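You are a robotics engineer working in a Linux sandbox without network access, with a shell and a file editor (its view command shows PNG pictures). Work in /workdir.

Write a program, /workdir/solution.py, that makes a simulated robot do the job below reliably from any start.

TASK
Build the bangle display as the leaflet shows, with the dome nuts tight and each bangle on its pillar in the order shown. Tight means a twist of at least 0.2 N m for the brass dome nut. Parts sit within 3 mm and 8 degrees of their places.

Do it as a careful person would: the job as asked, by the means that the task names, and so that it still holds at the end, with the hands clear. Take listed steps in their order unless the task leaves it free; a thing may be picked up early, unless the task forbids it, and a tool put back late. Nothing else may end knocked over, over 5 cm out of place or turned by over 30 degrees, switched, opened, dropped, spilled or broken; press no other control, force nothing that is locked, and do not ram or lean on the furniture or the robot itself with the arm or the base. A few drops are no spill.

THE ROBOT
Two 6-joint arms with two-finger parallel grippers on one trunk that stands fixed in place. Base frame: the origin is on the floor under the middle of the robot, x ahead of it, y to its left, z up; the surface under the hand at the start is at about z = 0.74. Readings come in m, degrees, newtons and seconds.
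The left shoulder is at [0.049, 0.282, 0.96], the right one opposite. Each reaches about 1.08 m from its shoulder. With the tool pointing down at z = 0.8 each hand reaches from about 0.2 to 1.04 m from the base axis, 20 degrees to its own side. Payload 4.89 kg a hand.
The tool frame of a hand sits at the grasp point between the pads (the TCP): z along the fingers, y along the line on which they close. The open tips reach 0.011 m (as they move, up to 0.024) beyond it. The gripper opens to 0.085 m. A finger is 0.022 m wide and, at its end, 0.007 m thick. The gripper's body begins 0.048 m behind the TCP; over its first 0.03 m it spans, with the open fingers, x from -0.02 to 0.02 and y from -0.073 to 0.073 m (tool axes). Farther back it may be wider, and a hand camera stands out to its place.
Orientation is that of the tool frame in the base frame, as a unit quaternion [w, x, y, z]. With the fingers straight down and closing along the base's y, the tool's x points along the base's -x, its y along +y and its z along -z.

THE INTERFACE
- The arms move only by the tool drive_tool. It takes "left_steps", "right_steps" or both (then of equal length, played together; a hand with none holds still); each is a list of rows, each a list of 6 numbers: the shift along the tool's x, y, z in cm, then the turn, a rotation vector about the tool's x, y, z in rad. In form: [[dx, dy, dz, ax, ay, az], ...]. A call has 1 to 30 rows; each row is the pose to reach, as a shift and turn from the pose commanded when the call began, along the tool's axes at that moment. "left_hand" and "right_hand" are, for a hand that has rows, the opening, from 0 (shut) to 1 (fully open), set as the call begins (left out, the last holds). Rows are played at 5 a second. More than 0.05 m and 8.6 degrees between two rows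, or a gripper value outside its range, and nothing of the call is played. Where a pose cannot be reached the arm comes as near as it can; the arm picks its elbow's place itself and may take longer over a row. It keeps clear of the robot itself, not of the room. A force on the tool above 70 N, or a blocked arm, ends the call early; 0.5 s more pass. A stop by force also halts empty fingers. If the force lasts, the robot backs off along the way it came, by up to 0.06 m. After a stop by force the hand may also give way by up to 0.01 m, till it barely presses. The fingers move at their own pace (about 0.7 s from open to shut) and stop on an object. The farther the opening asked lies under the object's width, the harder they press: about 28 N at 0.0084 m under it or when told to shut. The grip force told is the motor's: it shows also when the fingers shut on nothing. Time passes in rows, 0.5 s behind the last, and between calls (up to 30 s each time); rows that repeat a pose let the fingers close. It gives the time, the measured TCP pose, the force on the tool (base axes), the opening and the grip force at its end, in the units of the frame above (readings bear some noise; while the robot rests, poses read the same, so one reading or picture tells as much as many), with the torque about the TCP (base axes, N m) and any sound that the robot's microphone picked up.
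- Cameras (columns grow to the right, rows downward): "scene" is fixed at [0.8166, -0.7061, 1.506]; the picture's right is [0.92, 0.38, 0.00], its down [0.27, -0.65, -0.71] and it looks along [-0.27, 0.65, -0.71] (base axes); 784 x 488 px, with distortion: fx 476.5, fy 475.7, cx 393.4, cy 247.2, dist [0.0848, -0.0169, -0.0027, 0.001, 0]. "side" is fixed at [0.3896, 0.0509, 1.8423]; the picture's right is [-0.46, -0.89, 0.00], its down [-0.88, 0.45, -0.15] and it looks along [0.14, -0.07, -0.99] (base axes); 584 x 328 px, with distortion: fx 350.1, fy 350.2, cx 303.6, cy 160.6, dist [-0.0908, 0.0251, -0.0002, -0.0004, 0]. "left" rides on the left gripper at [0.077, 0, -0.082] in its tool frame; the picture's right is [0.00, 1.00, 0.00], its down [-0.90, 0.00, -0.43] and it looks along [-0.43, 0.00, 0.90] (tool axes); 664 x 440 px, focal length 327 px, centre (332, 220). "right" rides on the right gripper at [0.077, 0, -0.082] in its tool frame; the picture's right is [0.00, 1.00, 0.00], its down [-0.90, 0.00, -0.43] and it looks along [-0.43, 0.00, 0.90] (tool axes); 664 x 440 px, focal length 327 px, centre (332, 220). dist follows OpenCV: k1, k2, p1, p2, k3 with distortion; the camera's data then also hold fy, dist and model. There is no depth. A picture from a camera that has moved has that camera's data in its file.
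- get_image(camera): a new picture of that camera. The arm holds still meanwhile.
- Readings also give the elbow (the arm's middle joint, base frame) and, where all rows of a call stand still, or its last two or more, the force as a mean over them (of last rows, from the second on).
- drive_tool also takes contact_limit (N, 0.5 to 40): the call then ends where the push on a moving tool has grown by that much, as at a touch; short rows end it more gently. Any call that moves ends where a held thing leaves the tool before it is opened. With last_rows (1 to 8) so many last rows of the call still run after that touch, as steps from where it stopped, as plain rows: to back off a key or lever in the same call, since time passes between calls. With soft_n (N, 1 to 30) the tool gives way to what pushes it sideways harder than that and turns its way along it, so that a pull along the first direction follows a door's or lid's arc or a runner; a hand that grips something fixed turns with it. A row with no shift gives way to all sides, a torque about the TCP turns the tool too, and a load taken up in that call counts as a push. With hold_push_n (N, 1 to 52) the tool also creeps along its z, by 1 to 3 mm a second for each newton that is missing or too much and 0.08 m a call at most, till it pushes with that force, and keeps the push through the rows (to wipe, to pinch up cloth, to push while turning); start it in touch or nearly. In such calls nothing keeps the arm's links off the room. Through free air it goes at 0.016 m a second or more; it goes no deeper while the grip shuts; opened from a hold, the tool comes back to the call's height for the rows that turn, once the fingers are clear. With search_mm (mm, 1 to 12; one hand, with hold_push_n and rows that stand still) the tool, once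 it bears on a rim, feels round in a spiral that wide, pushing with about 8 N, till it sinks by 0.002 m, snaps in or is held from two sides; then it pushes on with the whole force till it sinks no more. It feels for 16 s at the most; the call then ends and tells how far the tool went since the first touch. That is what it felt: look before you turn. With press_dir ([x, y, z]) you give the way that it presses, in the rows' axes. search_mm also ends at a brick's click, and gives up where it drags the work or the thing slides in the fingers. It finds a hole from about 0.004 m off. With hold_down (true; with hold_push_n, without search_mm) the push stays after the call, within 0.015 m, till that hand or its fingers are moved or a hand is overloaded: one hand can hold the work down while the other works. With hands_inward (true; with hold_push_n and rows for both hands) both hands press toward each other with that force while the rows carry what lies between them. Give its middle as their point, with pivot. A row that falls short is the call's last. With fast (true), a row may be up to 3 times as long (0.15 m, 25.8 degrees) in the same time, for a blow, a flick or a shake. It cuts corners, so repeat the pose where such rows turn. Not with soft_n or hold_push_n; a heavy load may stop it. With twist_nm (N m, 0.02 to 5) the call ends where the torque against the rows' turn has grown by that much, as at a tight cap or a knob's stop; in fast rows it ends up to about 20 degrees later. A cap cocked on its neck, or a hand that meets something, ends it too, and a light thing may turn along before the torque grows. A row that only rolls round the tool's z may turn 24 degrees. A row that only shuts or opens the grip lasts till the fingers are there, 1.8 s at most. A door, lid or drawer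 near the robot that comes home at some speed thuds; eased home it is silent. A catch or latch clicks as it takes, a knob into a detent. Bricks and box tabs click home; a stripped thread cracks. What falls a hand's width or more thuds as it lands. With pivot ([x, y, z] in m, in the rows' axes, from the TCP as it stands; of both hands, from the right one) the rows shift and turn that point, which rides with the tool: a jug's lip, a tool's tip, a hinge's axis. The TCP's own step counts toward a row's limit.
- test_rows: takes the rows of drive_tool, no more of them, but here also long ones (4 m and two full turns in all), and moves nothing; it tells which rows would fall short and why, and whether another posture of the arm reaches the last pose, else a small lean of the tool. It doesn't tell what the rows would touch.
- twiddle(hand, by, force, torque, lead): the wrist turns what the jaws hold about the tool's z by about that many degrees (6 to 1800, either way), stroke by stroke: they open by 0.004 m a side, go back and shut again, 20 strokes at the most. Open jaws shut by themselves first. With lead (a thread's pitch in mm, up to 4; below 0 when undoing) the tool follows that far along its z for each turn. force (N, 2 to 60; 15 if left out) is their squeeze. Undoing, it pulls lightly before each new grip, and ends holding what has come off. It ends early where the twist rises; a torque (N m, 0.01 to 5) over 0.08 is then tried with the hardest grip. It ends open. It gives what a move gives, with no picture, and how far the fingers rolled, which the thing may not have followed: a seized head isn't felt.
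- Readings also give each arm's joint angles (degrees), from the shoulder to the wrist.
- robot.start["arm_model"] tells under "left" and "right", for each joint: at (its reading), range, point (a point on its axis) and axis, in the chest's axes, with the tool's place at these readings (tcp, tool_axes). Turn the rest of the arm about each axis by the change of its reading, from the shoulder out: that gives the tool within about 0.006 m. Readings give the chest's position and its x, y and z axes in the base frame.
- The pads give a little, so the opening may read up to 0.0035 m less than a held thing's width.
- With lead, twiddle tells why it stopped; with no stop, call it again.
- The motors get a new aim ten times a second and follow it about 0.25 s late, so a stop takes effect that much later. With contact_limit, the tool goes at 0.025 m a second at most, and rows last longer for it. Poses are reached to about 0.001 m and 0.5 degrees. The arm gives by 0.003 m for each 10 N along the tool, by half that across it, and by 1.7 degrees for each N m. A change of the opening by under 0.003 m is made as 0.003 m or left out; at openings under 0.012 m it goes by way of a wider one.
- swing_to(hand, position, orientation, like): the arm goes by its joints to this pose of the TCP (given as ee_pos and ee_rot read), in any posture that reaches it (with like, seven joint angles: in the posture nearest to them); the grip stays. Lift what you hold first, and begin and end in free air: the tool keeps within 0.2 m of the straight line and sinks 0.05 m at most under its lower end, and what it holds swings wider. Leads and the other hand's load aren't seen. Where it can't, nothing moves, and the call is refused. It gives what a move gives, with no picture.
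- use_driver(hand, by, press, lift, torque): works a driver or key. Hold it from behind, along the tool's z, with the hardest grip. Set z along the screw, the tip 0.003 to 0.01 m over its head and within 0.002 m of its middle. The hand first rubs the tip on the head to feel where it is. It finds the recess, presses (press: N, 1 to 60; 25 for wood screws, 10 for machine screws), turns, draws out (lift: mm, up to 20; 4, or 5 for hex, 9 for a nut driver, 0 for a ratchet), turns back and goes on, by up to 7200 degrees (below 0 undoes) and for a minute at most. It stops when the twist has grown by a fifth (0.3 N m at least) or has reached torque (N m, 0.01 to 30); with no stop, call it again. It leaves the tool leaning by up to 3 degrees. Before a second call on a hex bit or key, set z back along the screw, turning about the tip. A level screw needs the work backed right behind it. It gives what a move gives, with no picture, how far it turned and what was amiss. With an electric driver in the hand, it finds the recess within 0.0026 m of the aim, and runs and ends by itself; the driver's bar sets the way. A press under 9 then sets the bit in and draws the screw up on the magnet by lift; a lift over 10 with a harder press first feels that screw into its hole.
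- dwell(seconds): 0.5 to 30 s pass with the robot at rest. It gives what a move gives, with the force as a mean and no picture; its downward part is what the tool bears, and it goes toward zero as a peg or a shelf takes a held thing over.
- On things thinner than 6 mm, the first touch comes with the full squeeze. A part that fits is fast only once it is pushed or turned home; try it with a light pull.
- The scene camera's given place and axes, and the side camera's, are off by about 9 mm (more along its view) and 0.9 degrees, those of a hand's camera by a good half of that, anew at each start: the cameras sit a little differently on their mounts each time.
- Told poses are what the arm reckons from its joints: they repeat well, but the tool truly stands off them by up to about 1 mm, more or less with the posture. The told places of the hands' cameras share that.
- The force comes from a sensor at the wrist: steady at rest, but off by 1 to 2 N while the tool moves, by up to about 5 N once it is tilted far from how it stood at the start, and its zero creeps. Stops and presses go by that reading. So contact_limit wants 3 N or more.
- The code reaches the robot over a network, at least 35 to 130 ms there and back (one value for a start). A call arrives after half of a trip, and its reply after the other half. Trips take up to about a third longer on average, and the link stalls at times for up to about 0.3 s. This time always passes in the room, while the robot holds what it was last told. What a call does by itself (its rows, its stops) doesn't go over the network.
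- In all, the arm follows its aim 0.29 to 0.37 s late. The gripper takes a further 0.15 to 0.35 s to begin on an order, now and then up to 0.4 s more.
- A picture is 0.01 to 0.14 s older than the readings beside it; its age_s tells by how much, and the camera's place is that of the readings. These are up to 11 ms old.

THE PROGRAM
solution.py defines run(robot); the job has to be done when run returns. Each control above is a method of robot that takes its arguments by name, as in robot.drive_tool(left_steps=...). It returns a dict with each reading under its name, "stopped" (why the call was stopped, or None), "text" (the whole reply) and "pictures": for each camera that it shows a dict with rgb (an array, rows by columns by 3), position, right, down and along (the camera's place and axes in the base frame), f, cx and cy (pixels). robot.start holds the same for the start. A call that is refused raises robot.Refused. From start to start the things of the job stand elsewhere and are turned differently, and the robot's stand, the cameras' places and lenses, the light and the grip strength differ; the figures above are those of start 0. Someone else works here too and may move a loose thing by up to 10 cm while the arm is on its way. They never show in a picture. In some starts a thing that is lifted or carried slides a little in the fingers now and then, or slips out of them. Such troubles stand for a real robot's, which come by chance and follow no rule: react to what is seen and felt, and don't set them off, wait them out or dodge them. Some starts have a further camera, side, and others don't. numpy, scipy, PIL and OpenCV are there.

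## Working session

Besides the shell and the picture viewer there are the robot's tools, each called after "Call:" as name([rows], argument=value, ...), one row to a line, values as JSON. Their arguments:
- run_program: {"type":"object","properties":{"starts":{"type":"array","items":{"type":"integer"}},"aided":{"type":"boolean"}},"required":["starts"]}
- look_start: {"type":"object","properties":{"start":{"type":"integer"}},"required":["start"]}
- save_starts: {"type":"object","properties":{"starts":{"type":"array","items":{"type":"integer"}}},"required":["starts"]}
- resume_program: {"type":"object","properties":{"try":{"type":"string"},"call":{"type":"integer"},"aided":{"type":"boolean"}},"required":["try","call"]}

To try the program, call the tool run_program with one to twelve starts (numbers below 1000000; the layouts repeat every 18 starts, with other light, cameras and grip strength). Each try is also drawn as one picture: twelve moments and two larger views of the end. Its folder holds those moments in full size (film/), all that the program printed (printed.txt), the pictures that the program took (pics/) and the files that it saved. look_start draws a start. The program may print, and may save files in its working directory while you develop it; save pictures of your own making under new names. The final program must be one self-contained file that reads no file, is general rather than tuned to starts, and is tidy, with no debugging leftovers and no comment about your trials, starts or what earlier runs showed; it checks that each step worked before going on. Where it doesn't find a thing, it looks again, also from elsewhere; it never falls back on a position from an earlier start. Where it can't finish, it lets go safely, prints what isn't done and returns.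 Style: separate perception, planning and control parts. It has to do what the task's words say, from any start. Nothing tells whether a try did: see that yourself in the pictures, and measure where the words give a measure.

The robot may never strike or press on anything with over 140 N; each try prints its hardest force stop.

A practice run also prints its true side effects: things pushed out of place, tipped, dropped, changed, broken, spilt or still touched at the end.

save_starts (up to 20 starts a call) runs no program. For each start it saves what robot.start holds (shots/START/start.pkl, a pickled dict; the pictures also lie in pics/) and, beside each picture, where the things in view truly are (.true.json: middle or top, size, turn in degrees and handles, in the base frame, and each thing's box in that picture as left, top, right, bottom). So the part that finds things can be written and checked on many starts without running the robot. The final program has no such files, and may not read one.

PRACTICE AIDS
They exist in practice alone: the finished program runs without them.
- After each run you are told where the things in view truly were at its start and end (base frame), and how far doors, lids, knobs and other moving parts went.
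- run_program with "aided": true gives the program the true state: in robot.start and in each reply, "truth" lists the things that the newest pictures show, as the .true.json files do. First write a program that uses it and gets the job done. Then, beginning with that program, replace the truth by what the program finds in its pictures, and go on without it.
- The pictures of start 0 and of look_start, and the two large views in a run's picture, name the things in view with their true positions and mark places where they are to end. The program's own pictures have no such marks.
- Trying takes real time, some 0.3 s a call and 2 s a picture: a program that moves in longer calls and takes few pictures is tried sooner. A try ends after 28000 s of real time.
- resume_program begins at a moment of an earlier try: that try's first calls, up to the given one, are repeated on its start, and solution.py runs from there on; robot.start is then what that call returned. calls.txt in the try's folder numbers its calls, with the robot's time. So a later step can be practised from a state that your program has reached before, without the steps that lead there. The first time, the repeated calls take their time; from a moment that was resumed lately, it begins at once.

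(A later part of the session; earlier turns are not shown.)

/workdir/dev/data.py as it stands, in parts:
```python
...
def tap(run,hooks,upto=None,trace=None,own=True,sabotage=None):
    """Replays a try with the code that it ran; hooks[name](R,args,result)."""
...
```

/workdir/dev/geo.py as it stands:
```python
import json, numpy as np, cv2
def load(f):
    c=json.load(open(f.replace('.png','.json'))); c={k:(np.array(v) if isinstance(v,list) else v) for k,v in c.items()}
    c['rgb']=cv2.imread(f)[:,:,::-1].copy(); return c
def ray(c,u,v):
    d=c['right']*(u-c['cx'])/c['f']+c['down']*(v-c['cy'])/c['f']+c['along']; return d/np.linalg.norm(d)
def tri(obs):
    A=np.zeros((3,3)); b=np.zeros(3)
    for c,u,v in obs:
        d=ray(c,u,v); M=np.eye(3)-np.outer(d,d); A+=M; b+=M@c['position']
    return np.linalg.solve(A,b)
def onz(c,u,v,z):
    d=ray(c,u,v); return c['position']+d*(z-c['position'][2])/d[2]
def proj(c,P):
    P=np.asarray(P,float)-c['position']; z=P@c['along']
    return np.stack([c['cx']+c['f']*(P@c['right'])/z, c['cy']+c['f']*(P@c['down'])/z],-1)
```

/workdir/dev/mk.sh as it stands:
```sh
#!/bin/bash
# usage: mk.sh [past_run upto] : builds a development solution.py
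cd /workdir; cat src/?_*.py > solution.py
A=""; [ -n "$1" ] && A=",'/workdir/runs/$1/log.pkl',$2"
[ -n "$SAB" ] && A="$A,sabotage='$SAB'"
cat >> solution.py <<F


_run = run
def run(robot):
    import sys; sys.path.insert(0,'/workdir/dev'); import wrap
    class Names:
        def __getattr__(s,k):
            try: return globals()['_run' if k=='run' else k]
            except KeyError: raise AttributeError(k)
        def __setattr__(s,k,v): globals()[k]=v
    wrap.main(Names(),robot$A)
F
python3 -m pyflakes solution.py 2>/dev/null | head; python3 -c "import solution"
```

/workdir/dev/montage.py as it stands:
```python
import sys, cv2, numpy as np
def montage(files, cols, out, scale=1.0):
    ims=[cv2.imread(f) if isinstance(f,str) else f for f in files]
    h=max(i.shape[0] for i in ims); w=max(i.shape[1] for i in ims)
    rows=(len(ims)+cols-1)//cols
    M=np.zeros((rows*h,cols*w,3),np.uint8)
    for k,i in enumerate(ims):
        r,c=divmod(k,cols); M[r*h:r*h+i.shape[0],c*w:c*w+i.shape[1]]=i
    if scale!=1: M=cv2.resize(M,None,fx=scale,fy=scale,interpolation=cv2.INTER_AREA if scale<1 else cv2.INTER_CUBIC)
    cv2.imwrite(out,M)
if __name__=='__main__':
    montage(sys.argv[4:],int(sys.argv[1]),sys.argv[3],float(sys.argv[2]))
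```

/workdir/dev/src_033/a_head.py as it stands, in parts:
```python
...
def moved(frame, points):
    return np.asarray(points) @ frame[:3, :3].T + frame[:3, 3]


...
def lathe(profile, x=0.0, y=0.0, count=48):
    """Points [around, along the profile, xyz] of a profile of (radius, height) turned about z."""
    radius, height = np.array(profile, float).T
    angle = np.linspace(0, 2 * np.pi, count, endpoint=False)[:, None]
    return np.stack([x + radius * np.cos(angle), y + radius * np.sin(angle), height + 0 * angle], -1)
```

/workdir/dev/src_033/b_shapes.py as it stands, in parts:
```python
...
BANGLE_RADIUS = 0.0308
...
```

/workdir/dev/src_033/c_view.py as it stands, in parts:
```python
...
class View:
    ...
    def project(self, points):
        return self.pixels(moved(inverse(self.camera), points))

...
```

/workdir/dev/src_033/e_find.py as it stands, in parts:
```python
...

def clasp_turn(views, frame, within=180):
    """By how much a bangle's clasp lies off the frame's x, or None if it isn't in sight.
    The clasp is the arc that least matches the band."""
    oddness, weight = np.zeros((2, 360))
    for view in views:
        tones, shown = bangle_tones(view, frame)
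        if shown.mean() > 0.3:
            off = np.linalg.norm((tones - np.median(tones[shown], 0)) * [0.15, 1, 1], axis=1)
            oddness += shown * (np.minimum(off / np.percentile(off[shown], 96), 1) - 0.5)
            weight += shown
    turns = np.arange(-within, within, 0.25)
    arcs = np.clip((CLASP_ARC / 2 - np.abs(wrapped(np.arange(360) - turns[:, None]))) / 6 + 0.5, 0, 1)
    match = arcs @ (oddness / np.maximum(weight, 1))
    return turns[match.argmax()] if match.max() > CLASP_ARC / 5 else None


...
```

```bash
cd /workdir && ls runs/033_start104 runs/033_start104/film; ls runs/033_start104/pics | tail -50 | tr '\n' ' '; grep -n "" runs/033_start104/calls.txt | sed -n 520,560p | cut -c1-260; cat dev/data.py
```

```text
runs/033_start104:
calls.txt
film
film.png
pics
printed.txt
solution.py

runs/033_start104/film:
00_0s.png
01_43s.png
02_85s.png
03_141s.png
04_205s.png
05_298s.png
06_472s.png
07_660s.png
08_861s.png
09_1019s.png
10_1198s.png
11_1393s.png
600_right.json 600_right.png 602_right.json 602_right.png 605_left.json 605_left.png 608_left.json 608_left.png 610_left.json 610_left.png 613_right.json 613_right.png 615_right.json 615_right.png 617_right.json 617_right.png 620_left.json 620_left.png 622_left.json 622_left.png 624_left.json 624_left.png 626_left.json 626_left.png 629_right.json 629_right.png 631_right.json 631_right.png 633_right.json 633_right.png 635_right.json 635_right.png 638_right.json 638_right.png 640_right.json 640_right.png 642_right.json 642_right.png 645_left.json 645_left.png 647_left.json 647_left.png 649_left.json 649_left.png 652_right.json 652_right.png 654_right.json 654_right.png 656_right.json 656_right.png 520:520 1171.9 s get_image
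521:521 1176.7 s drive_tool
522:522 1182.1 s drive_tool
523:523 1182.2 s get_image
524:524 1186.9 s drive_tool
525:525 1187.0 s get_image
526:526 1191.7 s drive_tool
527:527 1191.8 s get_image
528:528 1197.8 s drive_tool
529:529 1203.0 s drive_tool
530:530 1203.0 s get_image
531:531 1207.8 s drive_tool
532:532 1207.9 s get_image
533:533 1212.4 s drive_tool
534:534 1212.5 s get_image
535:535 1218.4 s drive_tool
536:536 1223.8 s drive_tool
537:537 1223.8 s get_image
538:538 1228.4 s drive_tool
539:539 1228.4 s get_image
540:540 1233.0 s drive_tool
541:541 1233.0 s get_image
542:542 1239.9 s drive_tool
543:543 1239.9 s get_image
544:544 1244.5 s drive_tool
545:545 1244.5 s get_image
546:546 1249.3 s drive_tool
547:547 1249.3 s get_image
548:548 1255.4 s drive_tool
549:549 1260.6 s drive_tool
550:550 1260.6 s get_image
551:551 1265.2 s drive_tool
552:552 1265.2 s get_image
553:553 1269.8 s drive_tool
554:554 1269.8 s get_image
555:555 1275.7 s drive_tool
556:556 1281.0 s drive_tool
557:557 1281.1 s get_image
558:558 1285.8 s drive_tool
559:559 1285.9 s get_image
560:560 1290.5 s drive_tool
import glob,pickle,sys,os
sys.path.insert(0,'/workdir/dev')
from montage import montage
src=''.join(open(f).read() for f in sorted(glob.glob('/workdir/src/?_*.py')))
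open('/workdir/dev/main.py','w').write(src)
from main import *
np.set_printoptions(precision=3,suppress=True,linewidth=170)
RUNS=sorted(glob.glob('/workdir/runs/01[23]_start*'),key=lambda s:int(s.split('start')[1]))
def load(run):
    L=pickle.load(open(run+'/log.pkl','rb')); eyes={'left':Eye(),'right':Eye()}; V=[]; T={}; touch={}
    for e in L:
        if 'touch' in e: touch[e['side']]=e['touch'][2]+0.0003*max(e['F'][2],0)-fingertip(0)-BOARD_TOP; continue
        e['pic']['rgb']=cv2.imdecode(e['pic']['rgb'],1)
        v=View(e['pic'],eyes[e['side']],e['w']); v.side=e['side']; v.rgb=e['pic']['rgb']; V.append(v)
        for t in e['truth']: T[(t['name'],tuple(t['centre']))]=t
    return V,list(T.values()),touch
def name(r): return r.split('start')[1]
def loadc(run):
    L=pickle.load(open(run+'/log.pkl','rb')); C=pickle.load(open('/workdir/dev/cal.pkl','rb')); eyes={'left':Eye(),'right':Eye()}; V=[]; T={}
    for s in eyes: eyes[s].mount=C[name(run),s][0]
    for e in L:
        if 'touch' in e: continue
        e['pic']['rgb']=cv2.imdecode(e['pic']['rgb'],1)
        v=View(e['pic'],eyes[e['side']],e['w']); v.side=e['side']; v.rgb=e['pic']['rgb']; V.append(v)
        for t in e['truth']: T[(t['name'],tuple(t['centre']))]=t
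    return V,list(T.values()),C[name(run),'left'][1]
def draw(v,items,S=1):
    im=cv2.resize(np.clip(v.image,0,255).astype(np.uint8)[:,:,::-1],None,fx=S,fy=S,interpolation=cv2.INTER_CUBIC)
    for sh,F in items:
        P,_=outline(sh,v,inverse(v.camera)@F)
        for p in v.project(moved(F,P)):
            if abs(p).max()<3000: cv2.circle(im,(int((p[0]+.5)*S),int((p[1]+.5)*S)),1 if S>1 else 0,(0,0,255),-1)
    return im
import geo
def old(f,w):
    e=Eye(); e.mount=pickle.load(open('/workdir/dev/cal.pkl','rb'))['0','left'][0]; return View(geo.load('/workdir/runs/'+f+'_left.png'),e,w)
import wrap,io,main as MAIN
def spy(run,names,upto=None,trace=None):
    """Replays a try and collects (call, name, args, result) of the named functions."""
    import importlib; M=importlib.reload(MAIN); got=[]; box={}
    for nm in names:
        obj,at=(M,nm) if '.' not in nm else (getattr(M,nm.split('.')[0]),nm.split('.')[1])
        def g(*a,_f=getattr(obj,at),_n=nm,**k):
            r=_f(*a,**k); got.append((box['R'].n,_n,a,r)); return r
        setattr(obj,at,g)
    R=box['R']=wrap.Proxy(None,wrap.read_log(f'/workdir/runs/{run}/log.pkl'),upto,None,trace or io.StringIO()); wrap.instrument(M,R)
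    try: M.run(R)
    except wrap.Done: pass
    return got,M,R
def drawm(v,items,S=1):
    im=draw(v,items,S); m=cv2.resize(v.free,None,fx=S,fy=S,interpolation=cv2.INTER_NEAREST)==0; im[m]=im[m]*0.6+np.array([40,40,0]); return im

def freeze(v): return dict(pic=dict(v.picture,rgb=cv2.imencode('.png',np.asarray(v.picture['rgb']))[1]),mount=v.eye.mount,datum=v.eye.datum,w=v.opening)
def thaw(d):
    e=Eye(); e.mount,e.datum=d['mount'],d['datum']; return View(dict(d['pic'],rgb=cv2.imdecode(d['pic']['rgb'],1)),e,d['w'])
def tap(run,hooks,upto=None,trace=None,own=True,sabotage=None):
    """Replays a try with the code that it ran; hooks[name](R,args,result)."""
    import types; M=types.ModuleType('m'); sys.modules['m']=M; box={}
    code=open(f'/workdir/runs/{run}/solution.py').read().split('\n_run = run')[0] if own else src
    exec(compile(code,'m','exec'),M.__dict__)
    for nm,h in hooks.items():
        obj,at=(M,nm) if '.' not in nm else (getattr(M,nm.split('.')[0]),nm.split('.')[1])
        def g(*a,_f=getattr(obj,at),_h=h,**k):
            r=_f(*a,**k); _h(box['R'],a,r); return r
        setattr(obj,at,g)
    R=box['R']=wrap.Proxy(None,wrap.read_log(f'/workdir/runs/{run}/log.pkl'),upto,None,trace or io.StringIO())
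    if sabotage:
        import sab; sab.install(M,R,sab.PLANS[sabotage])
    try: M.run(R)
    except wrap.Done: pass
    return M,R
SH={s.name:s for s in (BASE,PILLAR,NUT,BANGLE,POST,SIGN)}
```

View /workdir/runs/033_start104/film.png

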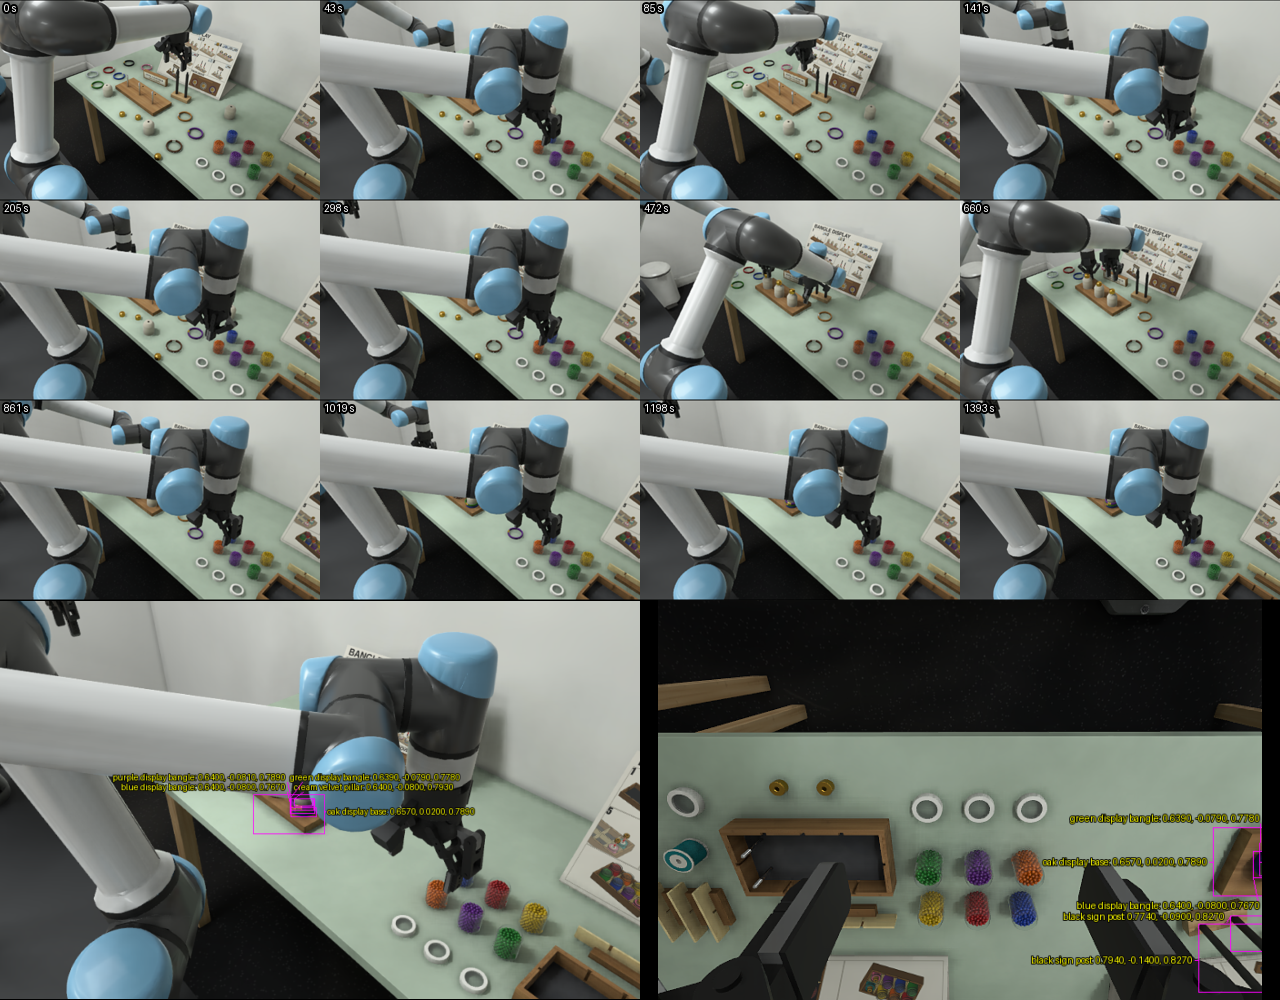

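```bash
cd /workdir && sed -n 478,520p runs/033_start104/calls.txt | tr '\n' ';'; echo; ls runs/033_start104/pics/*.png | sed 's/.*\///' | awk -F_ '$1>520 && $1<580' | tr '\n' ' '; cat runs/033_start104/pics/600_right.json; cat dev/montage.py; cat dev/t_pic.py
```

```text
478 1080.2 s drive_tool;479 1081.5 s drive_tool;480 1082.9 s drive_tool;481 1084.2 s drive_tool;482 1085.5 s drive_tool;483 1092.3 s drive_tool;484 1092.3 s get_image;485 1093.9 s drive_tool;486 1095.7 s drive_tool;487 1095.7 s get_image;488 1101.9 s drive_tool;489 1106.5 s drive_tool;490 1106.5 s get_image;491 1108.7 s drive_tool;492 1114.1 s drive_tool;493 1114.1 s get_image;494 1116.2 s drive_tool;495 1121.9 s drive_tool;496 1122.0 s get_image;497 1124.1 s drive_tool;498 1124.2 s get_image;499 1125.8 s drive_tool;500 1132.5 s drive_tool;501 1132.5 s get_image;502 1133.9 s drive_tool;503 1135.7 s drive_tool;504 1135.7 s get_image;505 1139.7 s drive_tool;506 1139.8 s get_image;507 1142.0 s drive_tool;508 1147.4 s drive_tool;509 1147.4 s get_image;510 1149.0 s drive_tool;511 1151.2 s drive_tool;512 1152.5 s drive_tool;513 1154.2 s drive_tool;514 1159.6 s drive_tool;515 1164.8 s drive_tool;516 1164.8 s get_image;517 1168.4 s drive_tool;518 1168.4 s get_image;519 1171.8 s drive_tool;520 1171.9 s get_image;
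522_left.png 526_left.png 528_left.png 537_left.png 540_left.png 543_right.png 546_right.png 549_right.png 551_right.png 555_right.png 558_right.png 560_right.png 563_right.png 570_left.png 572_left.png 574_left.png 577_right.png 579_right.png {"position": [0.6932, -0.0766, 1.0184], "right": [0.0005, 1.0, -0.0048], "down": [0.9015, 0.0016, 0.4328], "along": [0.4328, -0.0045, -0.9014], "f": 326.6, "cx": 332.0, "cy": 220.0, "age_s": 0.049}import sys, cv2, numpy as np
def montage(files, cols, out, scale=1.0):
    ims=[cv2.imread(f) if isinstance(f,str) else f for f in files]
    h=max(i.shape[0] for i in ims); w=max(i.shape[1] for i in ims)
    rows=(len(ims)+cols-1)//cols
    M=np.zeros((rows*h,cols*w,3),np.uint8)
    for k,i in enumerate(ims):
        r,c=divmod(k,cols); M[r*h:r*h+i.shape[0],c*w:c*w+i.shape[1]]=i
    if scale!=1: M=cv2.resize(M,None,fx=scale,fy=scale,interpolation=cv2.INTER_AREA if scale<1 else cv2.INTER_CUBIC)
    cv2.imwrite(out,M)
if __name__=='__main__':
    montage(sys.argv[4:],int(sys.argv[1]),sys.argv[3],float(sys.argv[2]))
from data import *
import sys
ims=[]
for run,n in [a.split(':') for a in sys.argv[1:]]:
    L=wrap.read_log(f'/workdir/runs/{run}/log.pkl'); r=wrap.unpack(L[int(n)][2])
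    im=np.ascontiguousarray(list(r['pictures'].values())[0]['rgb'][...,::-1]); cv2.putText(im,f'{run} {n}',(5,20),0,0.6,(0,0,255),2); ims.append(im)
while len(ims)%2: ims.append(ims[0]*0)
cv2.imwrite('/tmp/v.png',np.vstack([np.hstack(ims[i:i+2]) for i in range(0,len(ims),2)]))
```

```bash
cd /workdir/runs/033_start104/pics && python3 /workdir/dev/montage.py 3 0.8 /tmp/v.png 543_right.png 546_right.png 549_right.png 551_right.png 555_right.png 558_right.png 560_right.png 563_right.png 577_right.png; for f in 543 546 549 551 555 558 560 563; do cut -c1-140 ${f}_right.json; echo; done
```

```text
{"position": [0.5843, -0.3431, 0.9301], "right": [0.0927, 0.9957, -0.005], "down": [0.8975, -0.0814, 0.4333], "along": [0.4311, -0.0447, -0.

{"position": [0.5844, -0.3415, 0.8401], "right": [0.1116, 0.9937, -0.005], "down": [0.8957, -0.0984, 0.4336], "along": [0.4303, -0.0529, -0.

{"position": [0.623, -0.1563, 0.9735], "right": [-0.9747, 0.2238, 0.0009], "down": [0.2024, 0.8803, 0.4292], "along": [0.0953, 0.4185, -0.90

{"position": [0.6247, -0.1547, 0.9541], "right": [-0.9824, 0.1867, -0.0029], "down": [0.1678, 0.889, 0.4261], "along": [0.0821, 0.4181, -0.9

{"position": [0.6247, -0.1556, 0.8859], "right": [-0.9824, 0.1867, -0.0027], "down": [0.1678, 0.889, 0.4261], "along": [0.082, 0.4181, -0.90

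{"position": [0.6247, -0.1557, 0.9761], "right": [-0.9824, 0.1866, -0.0031], "down": [0.1675, 0.8891, 0.426], "along": [0.0823, 0.418, -0.90

{"position": [0.7856, -0.1718, 1.0517], "right": [-0.9912, 0.1321, -0.0045], "down": [0.1175, 0.897, 0.4262], "along": [0.0603, 0.4219, -0.9

{"position": [0.7858, -0.1712, 0.961], "right": [-0.9913, 0.1319, -0.0045], "down": [0.1174, 0.8971, 0.4257], "along": [0.0601, 0.4215, -0.9
```

View /tmp/v.png

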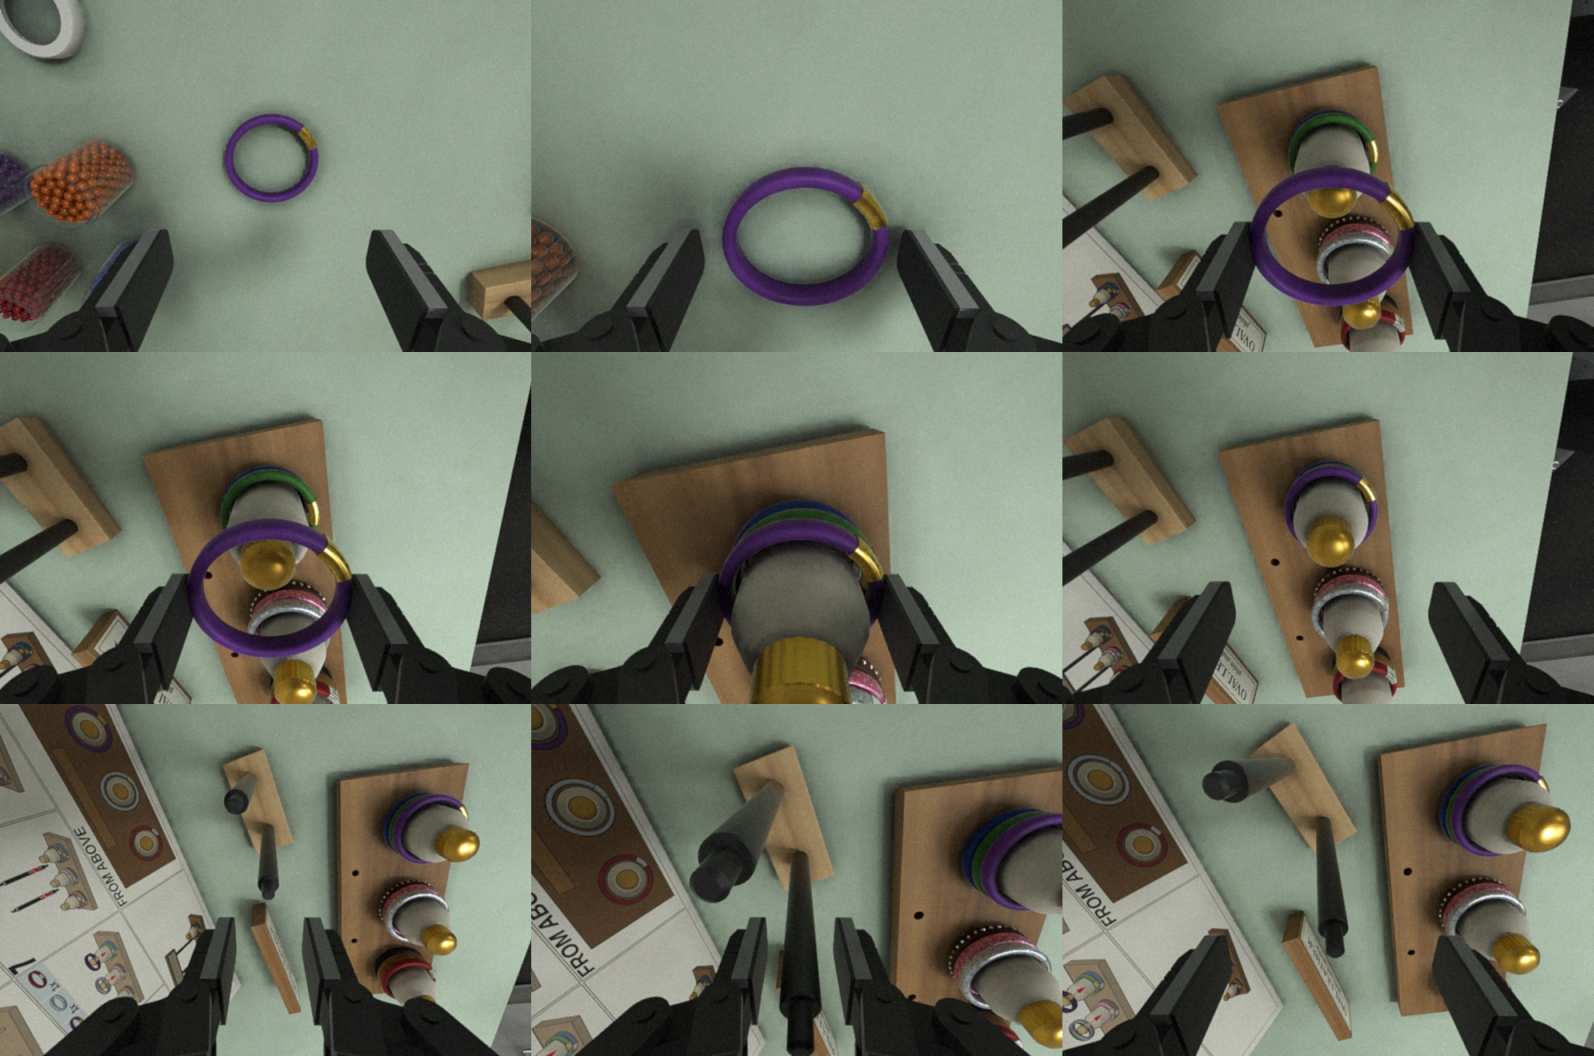

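```bash
cd /workdir/dev && ./mk.sh && tail -2 ../solution.py
```

```text
        def __setattr__(s,k,v): globals()[k]=v
    wrap.main(Names(),robot)
```

Call:
run_program(starts=[104,108,110,101,102,111], aided=true)

```text
start 104: the program ran to its end; ended at 1238 s after 583 calls; force stops 0; side effects: none; picture: runs/034_start104/film.png
truly, at the start (base frame, m): oak display base middle [0.66, 0.021, 0.789], turned -90.0 degrees; cream velvet pillar middle [0.516, -0.201, 0.771], turned 95.0 degrees; cream velvet pillar middle [0.537, 0.155, 0.771], turned -51.0 degrees; cream velvet pillar middle [0.87, -0.376, 0.771], turned -160.0 degrees; black display bangle middle [0.817, 0.347, 0.745], turned 130.0 degrees; tan display bangle middle [0.709, -0.239, 0.745], turned 127.0 degrees; red display bangle middle [0.676, 0.359, 0.745], turned -13.0 degrees; brown studded display bangle middle [0.537, -0.34, 0.745], turned 47.0 degrees; pink glitter display bangle middle [0.867, 0.234, 0.745], turned -16.0 degrees; silver glitter display bangle middle [0.577, 0.379, 0.745], turned 94.0 degrees; blue display bangle middle [0.683, 0.263, 0.745], turned 6.0 degrees; green display bangle middle [0.542, 0.267, 0.745], turned 163.0 degrees; purple display bangle middle [0.661, -0.348, 0.745], turned 121.0 degrees; black sign post middle [0.797, -0.094, 0.827], turned -78.0 degrees; black sign post middle [0.808, -0.147, 0.827], turned -78.0 degrees; header sign middle [0.809, 0.087, 0.765], turned -79.0 degrees
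truly, at the end (base frame, m): oak display base middle [0.657, 0.021, 0.789], turned -90.0 degrees; cream velvet pillar middle [0.64, 0.021, 0.793], turned 95.0 degrees; cream velvet pillar middle [0.641, 0.121, 0.793], turned -51.0 degrees; cream velvet pillar middle [0.64, -0.079, 0.793], turned -161.0 degrees; black display bangle middle [0.643, 0.12, 0.767], turned 155.0 degrees; tan display bangle middle [0.641, 0.121, 0.778], turned 179.0 degrees; red display bangle middle [0.642, 0.121, 0.789], turned -155.0 degrees; brown studded display bangle middle [0.64, 0.02, 0.767], turned 158.0 degrees; pink glitter display bangle middle [0.641, 0.021, 0.778], turned -180.0 degrees; silver glitter display bangle middle [0.642, 0.021, 0.789], turned -157.0 degrees; blue display bangle middle [0.64, -0.078, 0.767], turned 157.0 degrees; green display bangle middle [0.64, -0.079, 0.778], turned 179.0 degrees; purple display bangle middle [0.64, -0.079, 0.789], turned -154.0 degrees; black sign post middle [0.703, 0.07, 0.829], turned -79.0 degrees; black sign post middle [0.703, -0.03, 0.829], turned -79.0 degrees; header sign middle [0.704, 0.02, 0.922], turned -90.0 degrees
calls 583 t 1238.4 cpu 40

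start 108: the program ran to its end; ended at 1203 s after 544 calls; force stops 0; side effects: none; picture: runs/034_start108/film.png
truly, at the start (base frame, m): oak display base middle [0.62, 0.019, 0.789], turned -93.0 degrees; cream velvet pillar middle [0.485, -0.192, 0.771], turned -142.0 degrees; cream velvet pillar middle [0.592, -0.232, 0.771], turned -173.0 degrees; cream velvet pillar middle [0.826, -0.171, 0.771], turned -76.0 degrees; black display bangle middle [0.718, 0.373, 0.745], turned -136.0 degrees; tan display bangle middle [0.71, -0.265, 0.745], turned -170.0 degrees; red display bangle middle [0.426, 0.157, 0.745], turned -115.0 degrees; brown studded display bangle middle [0.529, -0.335, 0.745], turned -123.0 degrees; pink glitter display bangle middle [0.755, 0.26, 0.745], turned -108.0 degrees; silver glitter display bangle middle [0.578, 0.382, 0.745], turned 6.0 degrees; blue display bangle middle [0.576, 0.261, 0.745], turned -149.0 degrees; green display bangle middle [0.444, 0.397, 0.745], turned 158.0 degrees; purple display bangle middle [0.636, -0.37, 0.745], turned -75.0 degrees; black sign post middle [0.752, -0.109, 0.827], turned -108.0 degrees; black sign post middle [0.735, -0.16, 0.827], turned -108.0 degrees; header sign middle [0.777, 0.073, 0.765], turned 131.0 degrees
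truly, at the end (base frame, m): oak display base middle [0.62, 0.018, 0.789], turned -93.0 degrees; cream velvet pillar middle [0.605, 0.019, 0.793], turned -146.0 degrees; cream velvet pillar middle [0.599, -0.081, 0.793], turned -176.0 degrees; cream velvet pillar middle [0.61, 0.119, 0.793], turned -73.0 degrees; black display bangle middle [0.61, 0.118, 0.767], turned 152.0 degrees; tan display bangle middle [0.61, 0.118, 0.778], turned 177.0 degrees; red display bangle middle [0.609, 0.118, 0.789], turned -159.0 degrees; brown studded display bangle middle [0.605, 0.018, 0.767], turned 152.0 degrees; pink glitter display bangle middle [0.605, 0.018, 0.778], turned 177.0 degrees; silver glitter display bangle middle [0.604, 0.02, 0.789], turned -145.0 degrees; blue display bangle middle [0.599, -0.082, 0.767], turned 156.0 degrees; green display bangle middle [0.598, -0.083, 0.778], turned -180.0 degrees; purple display bangle middle [0.599, -0.082, 0.789], turned -158.0 degrees; black sign post middle [0.669, 0.066, 0.829], turned -74.0 degrees; black sign post middle [0.663, -0.034, 0.83], turned -104.0 degrees; header sign middle [0.665, 0.015, 0.922], turned 87.0 degrees
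Trying again: the pillar is not between the fingers.
Trying again: the pillar is not where it was.
calls 544 t 1203.0 cpu 36

start 110: the program ran to its end; ended at 1256 s after 590 calls; force stops 0; side effects: none; picture: runs/034_start110/film.png
truly, at the start (base frame, m): oak display base middle [0.616, -0.09, 0.789], turned -89.0 degrees; cream velvet pillar middle [0.698, -0.337, 0.771], turned -101.0 degrees; cream velvet pillar middle [0.475, -0.268, 0.771], turned 144.0 degrees; cream velvet pillar middle [0.901, -0.242, 0.771], turned -13.0 degrees; black display bangle middle [0.757, 0.26, 0.745], turned -179.0 degrees; tan display bangle middle [0.8, -0.453, 0.745], turned -28.0 degrees; red display bangle middle [0.5, 0.156, 0.745], turned 165.0 degrees; brown studded display bangle middle [0.575, -0.47, 0.745], turned 57.0 degrees; pink glitter display bangle middle [0.787, 0.158, 0.745], turned -90.0 degrees; silver glitter display bangle middle [0.601, 0.281, 0.745], turned 1.0 degrees; blue display bangle middle [0.618, 0.15, 0.745], turned 29.0 degrees; green display bangle middle [0.474, 0.249, 0.745], turned 89.0 degrees; purple display bangle middle [0.589, -0.325, 0.745], turned -61.0 degrees; black sign post middle [0.75, -0.155, 0.827], turned -86.0 degrees; black sign post middle [0.754, -0.209, 0.827], turned -86.0 degrees; header sign middle [0.767, 0.009, 0.765], turned -118.0 degrees
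truly, at the end (base frame, m): oak display base middle [0.615, -0.09, 0.789], turned -89.0 degrees; cream velvet pillar middle [0.601, -0.191, 0.793], turned -100.0 degrees; cream velvet pillar middle [0.599, -0.091, 0.793], turned 144.0 degrees; cream velvet pillar middle [0.597, 0.009, 0.793], turned -12.0 degrees; black display bangle middle [0.596, 0.008, 0.767], turned 157.0 degrees; tan display bangle middle [0.597, 0.009, 0.778], turned -180.0 degrees; red display bangle middle [0.597, 0.009, 0.789], turned -153.0 degrees; brown studded display bangle middle [0.599, -0.091, 0.767], turned 156.0 degrees; pink glitter display bangle middle [0.599, -0.091, 0.778], turned 178.0 degrees; silver glitter display bangle middle [0.599, -0.091, 0.789], turned -156.0 degrees; blue display bangle middle [0.601, -0.191, 0.767], turned 158.0 degrees; green display bangle middle [0.601, -0.188, 0.778], turned -176.0 degrees; purple display bangle middle [0.602, -0.191, 0.789], turned -155.0 degrees; black sign post middle [0.66, -0.04, 0.829], turned -77.0 degrees; black sign post middle [0.662, -0.139, 0.829], turned -85.0 degrees; header sign middle [0.661, -0.09, 0.922], turned -89.0 degrees
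Trying again: the pillar is not where it was.
calls 590 t 1255.5 cpu 34

start 101: the program ran to its end; ended at 1213 s after 564 calls; force stops 0; side effects: none; picture: runs/034_start101/film.png
truly, at the start (base frame, m): oak display base middle [0.576, 0.064, 0.789], turned -89.0 degrees; cream velvet pillar middle [0.418, -0.126, 0.771], turned 82.0 degrees; cream velvet pillar middle [0.574, -0.194, 0.771], turned 36.0 degrees; cream velvet pillar middle [0.694, -0.172, 0.771], turned -15.0 degrees; black display bangle middle [0.744, 0.42, 0.745], turned -17.0 degrees; tan display bangle middle [0.793, -0.164, 0.745], turned 14.0 degrees; red display bangle middle [0.448, 0.329, 0.745], turned 76.0 degrees; brown studded display bangle middle [0.44, -0.297, 0.745], turned 98.0 degrees; pink glitter display bangle middle [0.71, 0.304, 0.745], turned -75.0 degrees; silver glitter display bangle middle [0.614, 0.458, 0.745], turned -5.0 degrees; blue display bangle middle [0.6, 0.332, 0.745], turned -149.0 degrees; green display bangle middle [0.513, 0.442, 0.745], turned 137.0 degrees; purple display bangle middle [0.577, -0.31, 0.745], turned -142.0 degrees; black sign post middle [0.687, 0.014, 0.827], turned -72.0 degrees; black sign post middle [0.704, -0.037, 0.827], turned -72.0 degrees; header sign middle [0.709, 0.154, 0.765], turned -71.0 degrees
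truly, at the end (base frame, m): oak display base middle [0.574, 0.064, 0.789], turned -88.0 degrees; cream velvet pillar middle [0.554, 0.163, 0.793], turned 83.0 degrees; cream velvet pillar middle [0.561, -0.036, 0.793], turned 38.0 degrees; cream velvet pillar middle [0.558, 0.064, 0.793], turned -13.0 degrees; black display bangle middle [0.555, 0.162, 0.767], turned 158.0 degrees; tan display bangle middle [0.555, 0.165, 0.778], turned -179.0 degrees; red display bangle middle [0.555, 0.163, 0.789], turned -154.0 degrees; brown studded display bangle middle [0.56, 0.064, 0.767], turned 154.0 degrees; pink glitter display bangle middle [0.559, 0.062, 0.778], turned -177.0 degrees; silver glitter display bangle middle [0.558, 0.062, 0.789], turned -155.0 degrees; blue display bangle middle [0.561, -0.038, 0.767], turned 157.0 degrees; green display bangle middle [0.561, -0.038, 0.778], turned -179.0 degrees; purple display bangle middle [0.562, -0.036, 0.789], turned -153.0 degrees; black sign post middle [0.619, 0.115, 0.83], turned -71.0 degrees; black sign post middle [0.621, 0.015, 0.829], turned -72.0 degrees; header sign middle [0.621, 0.064, 0.922], turned -88.0 degrees
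calls 564 t 1212.7 cpu 37

start 102: the program ran to its end; ended at 1236 s after 553 calls; force stops 0; side effects: none; picture: runs/034_start102/film.png
truly, at the start (base frame, m): oak display base middle [0.73, -0.025, 0.789], turned -90.0 degrees; cream velvet pillar middle [0.53, -0.229, 0.771], turned 35.0 degrees; cream velvet pillar middle [0.571, -0.42, 0.771], turned 108.0 degrees; cream velvet pillar middle [0.977, -0.338, 0.771], turned -173.0 degrees; black display bangle middle [0.962, 0.282, 0.745], turned -5.0 degrees; tan display bangle middle [0.682, -0.352, 0.745], turned 77.0 degrees; red display bangle middle [0.595, 0.07, 0.745], turned 124.0 degrees; brown studded display bangle middle [0.864, -0.359, 0.745], turned 179.0 degrees; pink glitter display bangle middle [0.852, 0.243, 0.745], turned 91.0 degrees; silver glitter display bangle middle [0.585, 0.232, 0.745], turned -3.0 degrees; blue display bangle middle [0.728, 0.204, 0.745], turned -108.0 degrees; green display bangle middle [0.581, 0.329, 0.745], turned -12.0 degrees; purple display bangle middle [0.804, -0.256, 0.745], turned 156.0 degrees; black sign post middle [0.842, -0.118, 0.827], turned -90.0 degrees; black sign post middle [0.842, -0.172, 0.827], turned -90.0 degrees; header sign middle [0.894, 0.075, 0.765], turned -107.0 degrees
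truly, at the end (base frame, m): oak display base middle [0.727, -0.025, 0.789], turned -90.0 degrees; cream velvet pillar middle [0.71, 0.074, 0.793], turned 35.0 degrees; cream velvet pillar middle [0.71, -0.126, 0.793], turned 107.0 degrees; cream velvet pillar middle [0.71, -0.026, 0.793], turned -173.0 degrees; black display bangle middle [0.712, 0.075, 0.767], turned 153.0 degrees; tan display bangle middle [0.709, 0.075, 0.778], turned -178.0 degrees; red display bangle middle [0.71, 0.076, 0.789], turned -154.0 degrees; brown studded display bangle middle [0.711, -0.026, 0.767], turned 156.0 degrees; pink glitter display bangle middle [0.711, -0.024, 0.778], turned 178.0 degrees; silver glitter display bangle middle [0.71, -0.025, 0.789], turned -156.0 degrees; blue display bangle middle [0.71, -0.125, 0.767], turned 155.0 degrees; green display bangle middle [0.71, -0.125, 0.778], turned 179.0 degrees; purple display bangle middle [0.71, -0.125, 0.789], turned -155.0 degrees; black sign post middle [0.772, 0.024, 0.829], turned -91.0 degrees; black sign post middle [0.772, -0.076, 0.829], turned -90.0 degrees; header sign middle [0.772, -0.025, 0.922], turned -90.0 degrees
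calls 553 t 1236.2 cpu 37

start 111: the program ran to its end; ended at 1166 s after 558 calls; force stops 0; side effects: none; picture: runs/034_start111/film.png
truly, at the start (base frame, m): oak display base middle [0.712, -0.08, 0.789], turned -90.0 degrees; cream velvet pillar middle [0.542, -0.2, 0.771], turned -87.0 degrees; cream velvet pillar middle [0.696, -0.324, 0.771], turned -103.0 degrees; cream velvet pillar middle [0.828, -0.31, 0.771], turned 92.0 degrees; black display bangle middle [0.903, 0.232, 0.745], turned 21.0 degrees; tan display bangle middle [0.895, -0.436, 0.745], turned 35.0 degrees; red display bangle middle [0.554, 0.042, 0.745], turned 40.0 degrees; brown studded display bangle middle [0.574, -0.283, 0.745], turned 169.0 degrees; pink glitter display bangle middle [0.758, 0.148, 0.745], turned 138.0 degrees; silver glitter display bangle middle [0.681, 0.259, 0.745], turned -69.0 degrees; blue display bangle middle [0.602, 0.14, 0.745], turned -3.0 degrees; green display bangle middle [0.573, 0.27, 0.745], turned 121.0 degrees; purple display bangle middle [0.611, -0.423, 0.745], turned 122.0 degrees; black sign post middle [0.875, -0.18, 0.827], turned -78.0 degrees; black sign post middle [0.887, -0.232, 0.827], turned -78.0 degrees; header sign middle [0.86, 0.044, 0.765], turned 107.0 degrees
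truly, at the end (base frame, m): oak display base middle [0.712, -0.08, 0.789], turned -90.0 degrees; cream velvet pillar middle [0.697, 0.021, 0.793], turned -88.0 degrees; cream velvet pillar middle [0.695, -0.179, 0.793], turned -104.0 degrees; cream velvet pillar middle [0.695, -0.079, 0.793], turned 92.0 degrees; black display bangle middle [0.697, 0.02, 0.767], turned 154.0 degrees; tan display bangle middle [0.697, 0.022, 0.778], turned -178.0 degrees; red display bangle middle [0.697, 0.021, 0.789], turned -155.0 degrees; brown studded display bangle middle [0.697, -0.079, 0.767], turned 156.0 degrees; pink glitter display bangle middle [0.696, -0.08, 0.778], turned 180.0 degrees; silver glitter display bangle middle [0.696, -0.08, 0.789], turned -157.0 degrees; blue display bangle middle [0.696, -0.179, 0.767], turned 155.0 degrees; green display bangle middle [0.695, -0.179, 0.778], turned 180.0 degrees; purple display bangle middle [0.696, -0.178, 0.789], turned -155.0 degrees; black sign post middle [0.759, -0.03, 0.829], turned -78.0 degrees; black sign post middle [0.758, -0.13, 0.829], turned -78.0 degrees; header sign middle [0.759, -0.081, 0.922], turned 90.0 degrees
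calls 558 t 1165.7 cpu 36
```

```bash
cd /workdir && awk '/=== mount silver/{p=1} /=== mount purple/{p=0} p' runs/034_start108/trace.txt; cat dev/bang.py
```

```text
 449 1011.9 === mount silver bangle [  0. -16.  44. -65.]
 449 1011.9 plan left [ 577.1  381.   758.4 -120.5    0.     0. ] [603.1  19.1 808.4  74.4   0.    0. ] 6.7 clutter 
 451 1016.5   measure bangle 1 sup 0.81/186 [577.6 382.1 740.    6. ] axis [0. 0. 1.]
 451 1016.5 cand bangle [[577.1, 381.0, 740.0]]
 451 1016.5   measure bangle 1 sup 0.81/186 [577.6 382.1 740.    6. ] axis [0. 0. 1.]
 451 1016.5 plan left [ 577.6  382.1  758.4 -121.5    0.     0. ] [603.1  19.1 808.4  74.4   0.    0. ] 6.0 clutter 73
 453 1024.5   creep False [ 1.1  0.2 -0. ] z 758.4 F [0.  0.4 1.3]
 454 1024.5   fit bangle sup 0.66/255 d [0.3 0.1 0. ] [577.9 382.2 740.    6. ]
 455 1026.8   fingers 59.0 67.6 F [0.  0.4 1.3]
 458 1036.2   inhand sup 0.87/214 [ 0.3 -0.3 -0.3 -0. ] z 874.4
 458 1036.2   clasp -1.0
 458 1036.2   fit base sup 0.90/431 d [ 0.  -0.5  0. ] [619.1  17.7 740.  -93.1]
 459 1038.4   creep False [ 0.1  0.3 -0.2] z 871.9 F [0.1 0.5 1. ]
 460 1038.4   inhand sup 0.91/214 [ 0.1 -0.1 -0.3  0.2] z 854.1
 460 1038.4   clasp -9.0
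 460 1038.4   fit base sup 0.88/547 d [-0.1  0.3  0. ] [619.1  18.1 740.  -93.1]
 462 1041.1   inhand sup 0.92/213 [ 0.   0.   0.1 -0. ] z 869.1
 462 1041.1   clasp -3.0
 462 1041.1   fit base sup 0.90/444 d [-0.  -0.2  0. ] [619.   17.9 740.  -93.1]
 463 1042.9   creep False [-0.5 -0.1 -0.1] z 871.8 F [0.  0.4 1.2]
 464 1042.9   inhand sup 0.88/213 [-0.1  0.  -0.   0. ] z 854.1
 464 1042.9   clasp None
 464 1042.9   fit base sup 0.86/538 d [ 0.1 -0.1  0. ] [619.1  17.8 740.  -93.1]
 465 1044.5   centre [-0.03 -0.04 -0.55]
 466 1051.3   creep False [-0.2 -0.1  0.4] z 804.3 F [-0.3  0.3  0.9]
 467 1051.3   inhand sup 0.83/123 [ 0.3  0.  -0.5  0. ] z 787.0
 468 1053.1   fingers 82.0 82.4 F [-0.3  0.3  0.9]
 470 1054.8   fit bangle sup 0.70/122 d [-0.1  2.  -1.5] [ 603.    20.7  782.5 -158.1]
 470 1054.8   SEAT silver bangle True
import sys,glob,re,os
sys.path.insert(0,'/workdir/dev')
import wrap, numpy as np
LAY={'black':(0,0),'brown':(0,1),'blue':(0,2),'tan':(1,0),'pink':(1,1),'green':(1,2),'red':(2,0),'silver':(2,1),'purple':(2,2)}
W=lambda a:(a+180)%360-180
for run in sorted(glob.glob(f'/workdir/runs/{sys.argv[1]}*')):
    L=wrap.read_log(run+'/log.pkl'); hist={}; base=None; pil=[]
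    for n,(nm,kw,r) in enumerate(L):
        T=r.get('truth') or []
        for t in T:
            if 'base' in t['name']: base=t
        for t in T:
            if 'bangle' in t['name'] and base:
                c=t['name'].split()[0]; lv,st=LAY[c]
                a=np.radians(base['yaw']); R=np.array([[np.cos(a),-np.sin(a)],[np.sin(a),np.cos(a)]])
                d=R.T@(np.array(t['centre'][:2])-base['centre'][:2])-[(st-1)*0.1,-0.0165]
                if np.linalg.norm(d)<0.01 and abs(t['centre'][2]-0.7675-0.011*lv)<0.004:
                    s=(tuple(t['centre'][:2]),t['yaw'])
                    h=hist.setdefault(c,[])
                    if not h or h[-1][0]!=s: h.append((s,n,np.round(d*1000,1),W(t['yaw']-base['yaw']-(-115+25*lv))))
    print(os.path.basename(run))
    for c in LAY:
        if c in hist: print('  %-7s'%c,' | '.join(f'{n} ({d[0]:.1f},{d[1]:.1f}) {y:+.0f}' for _,n,d,y in hist[c]))
```

```bash
cd /workdir/dev && cat > t_clasp.py <<'E'
from data import *
import sys
got=[]
def h(R,a,r):
    if len(a)>2: got.append((R.n,a[0][0],a[1],r))
M,R=tap(sys.argv[1],{'clasp_turn':h},upto=int(sys.argv[3]))
ims=[]
for n,v,F,r in got:
    if n<int(sys.argv[2]): continue
    S=3
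    im=cv2.resize(np.asarray(v.picture['rgb'])[...,::-1].copy(),None,fx=S,fy=S,interpolation=cv2.INTER_CUBIC)
    P=v.project(moved(F,lathe([(BANGLE_RADIUS,0.0104)],count=36)[:,0]))
    for k,p in enumerate(P): cv2.circle(im,(int((p[0]+.5)*S),int((p[1]+.5)*S)),2,(0,0,255) if k==0 else (255,0,0),-1)
    im=im[190*S:400*S,210*S:480*S].copy(); cv2.putText(im,f'{n} {r}',(5,20),0,0.7,(0,0,255),2); ims.append(im)
montage(ims,2,'/tmp/v.png')
E
python3 t_clasp.py 034_start108 455 466
```

```text
Trying again: the pillar is not between the fingers.
Trying again: the pillar is not where it was.
```

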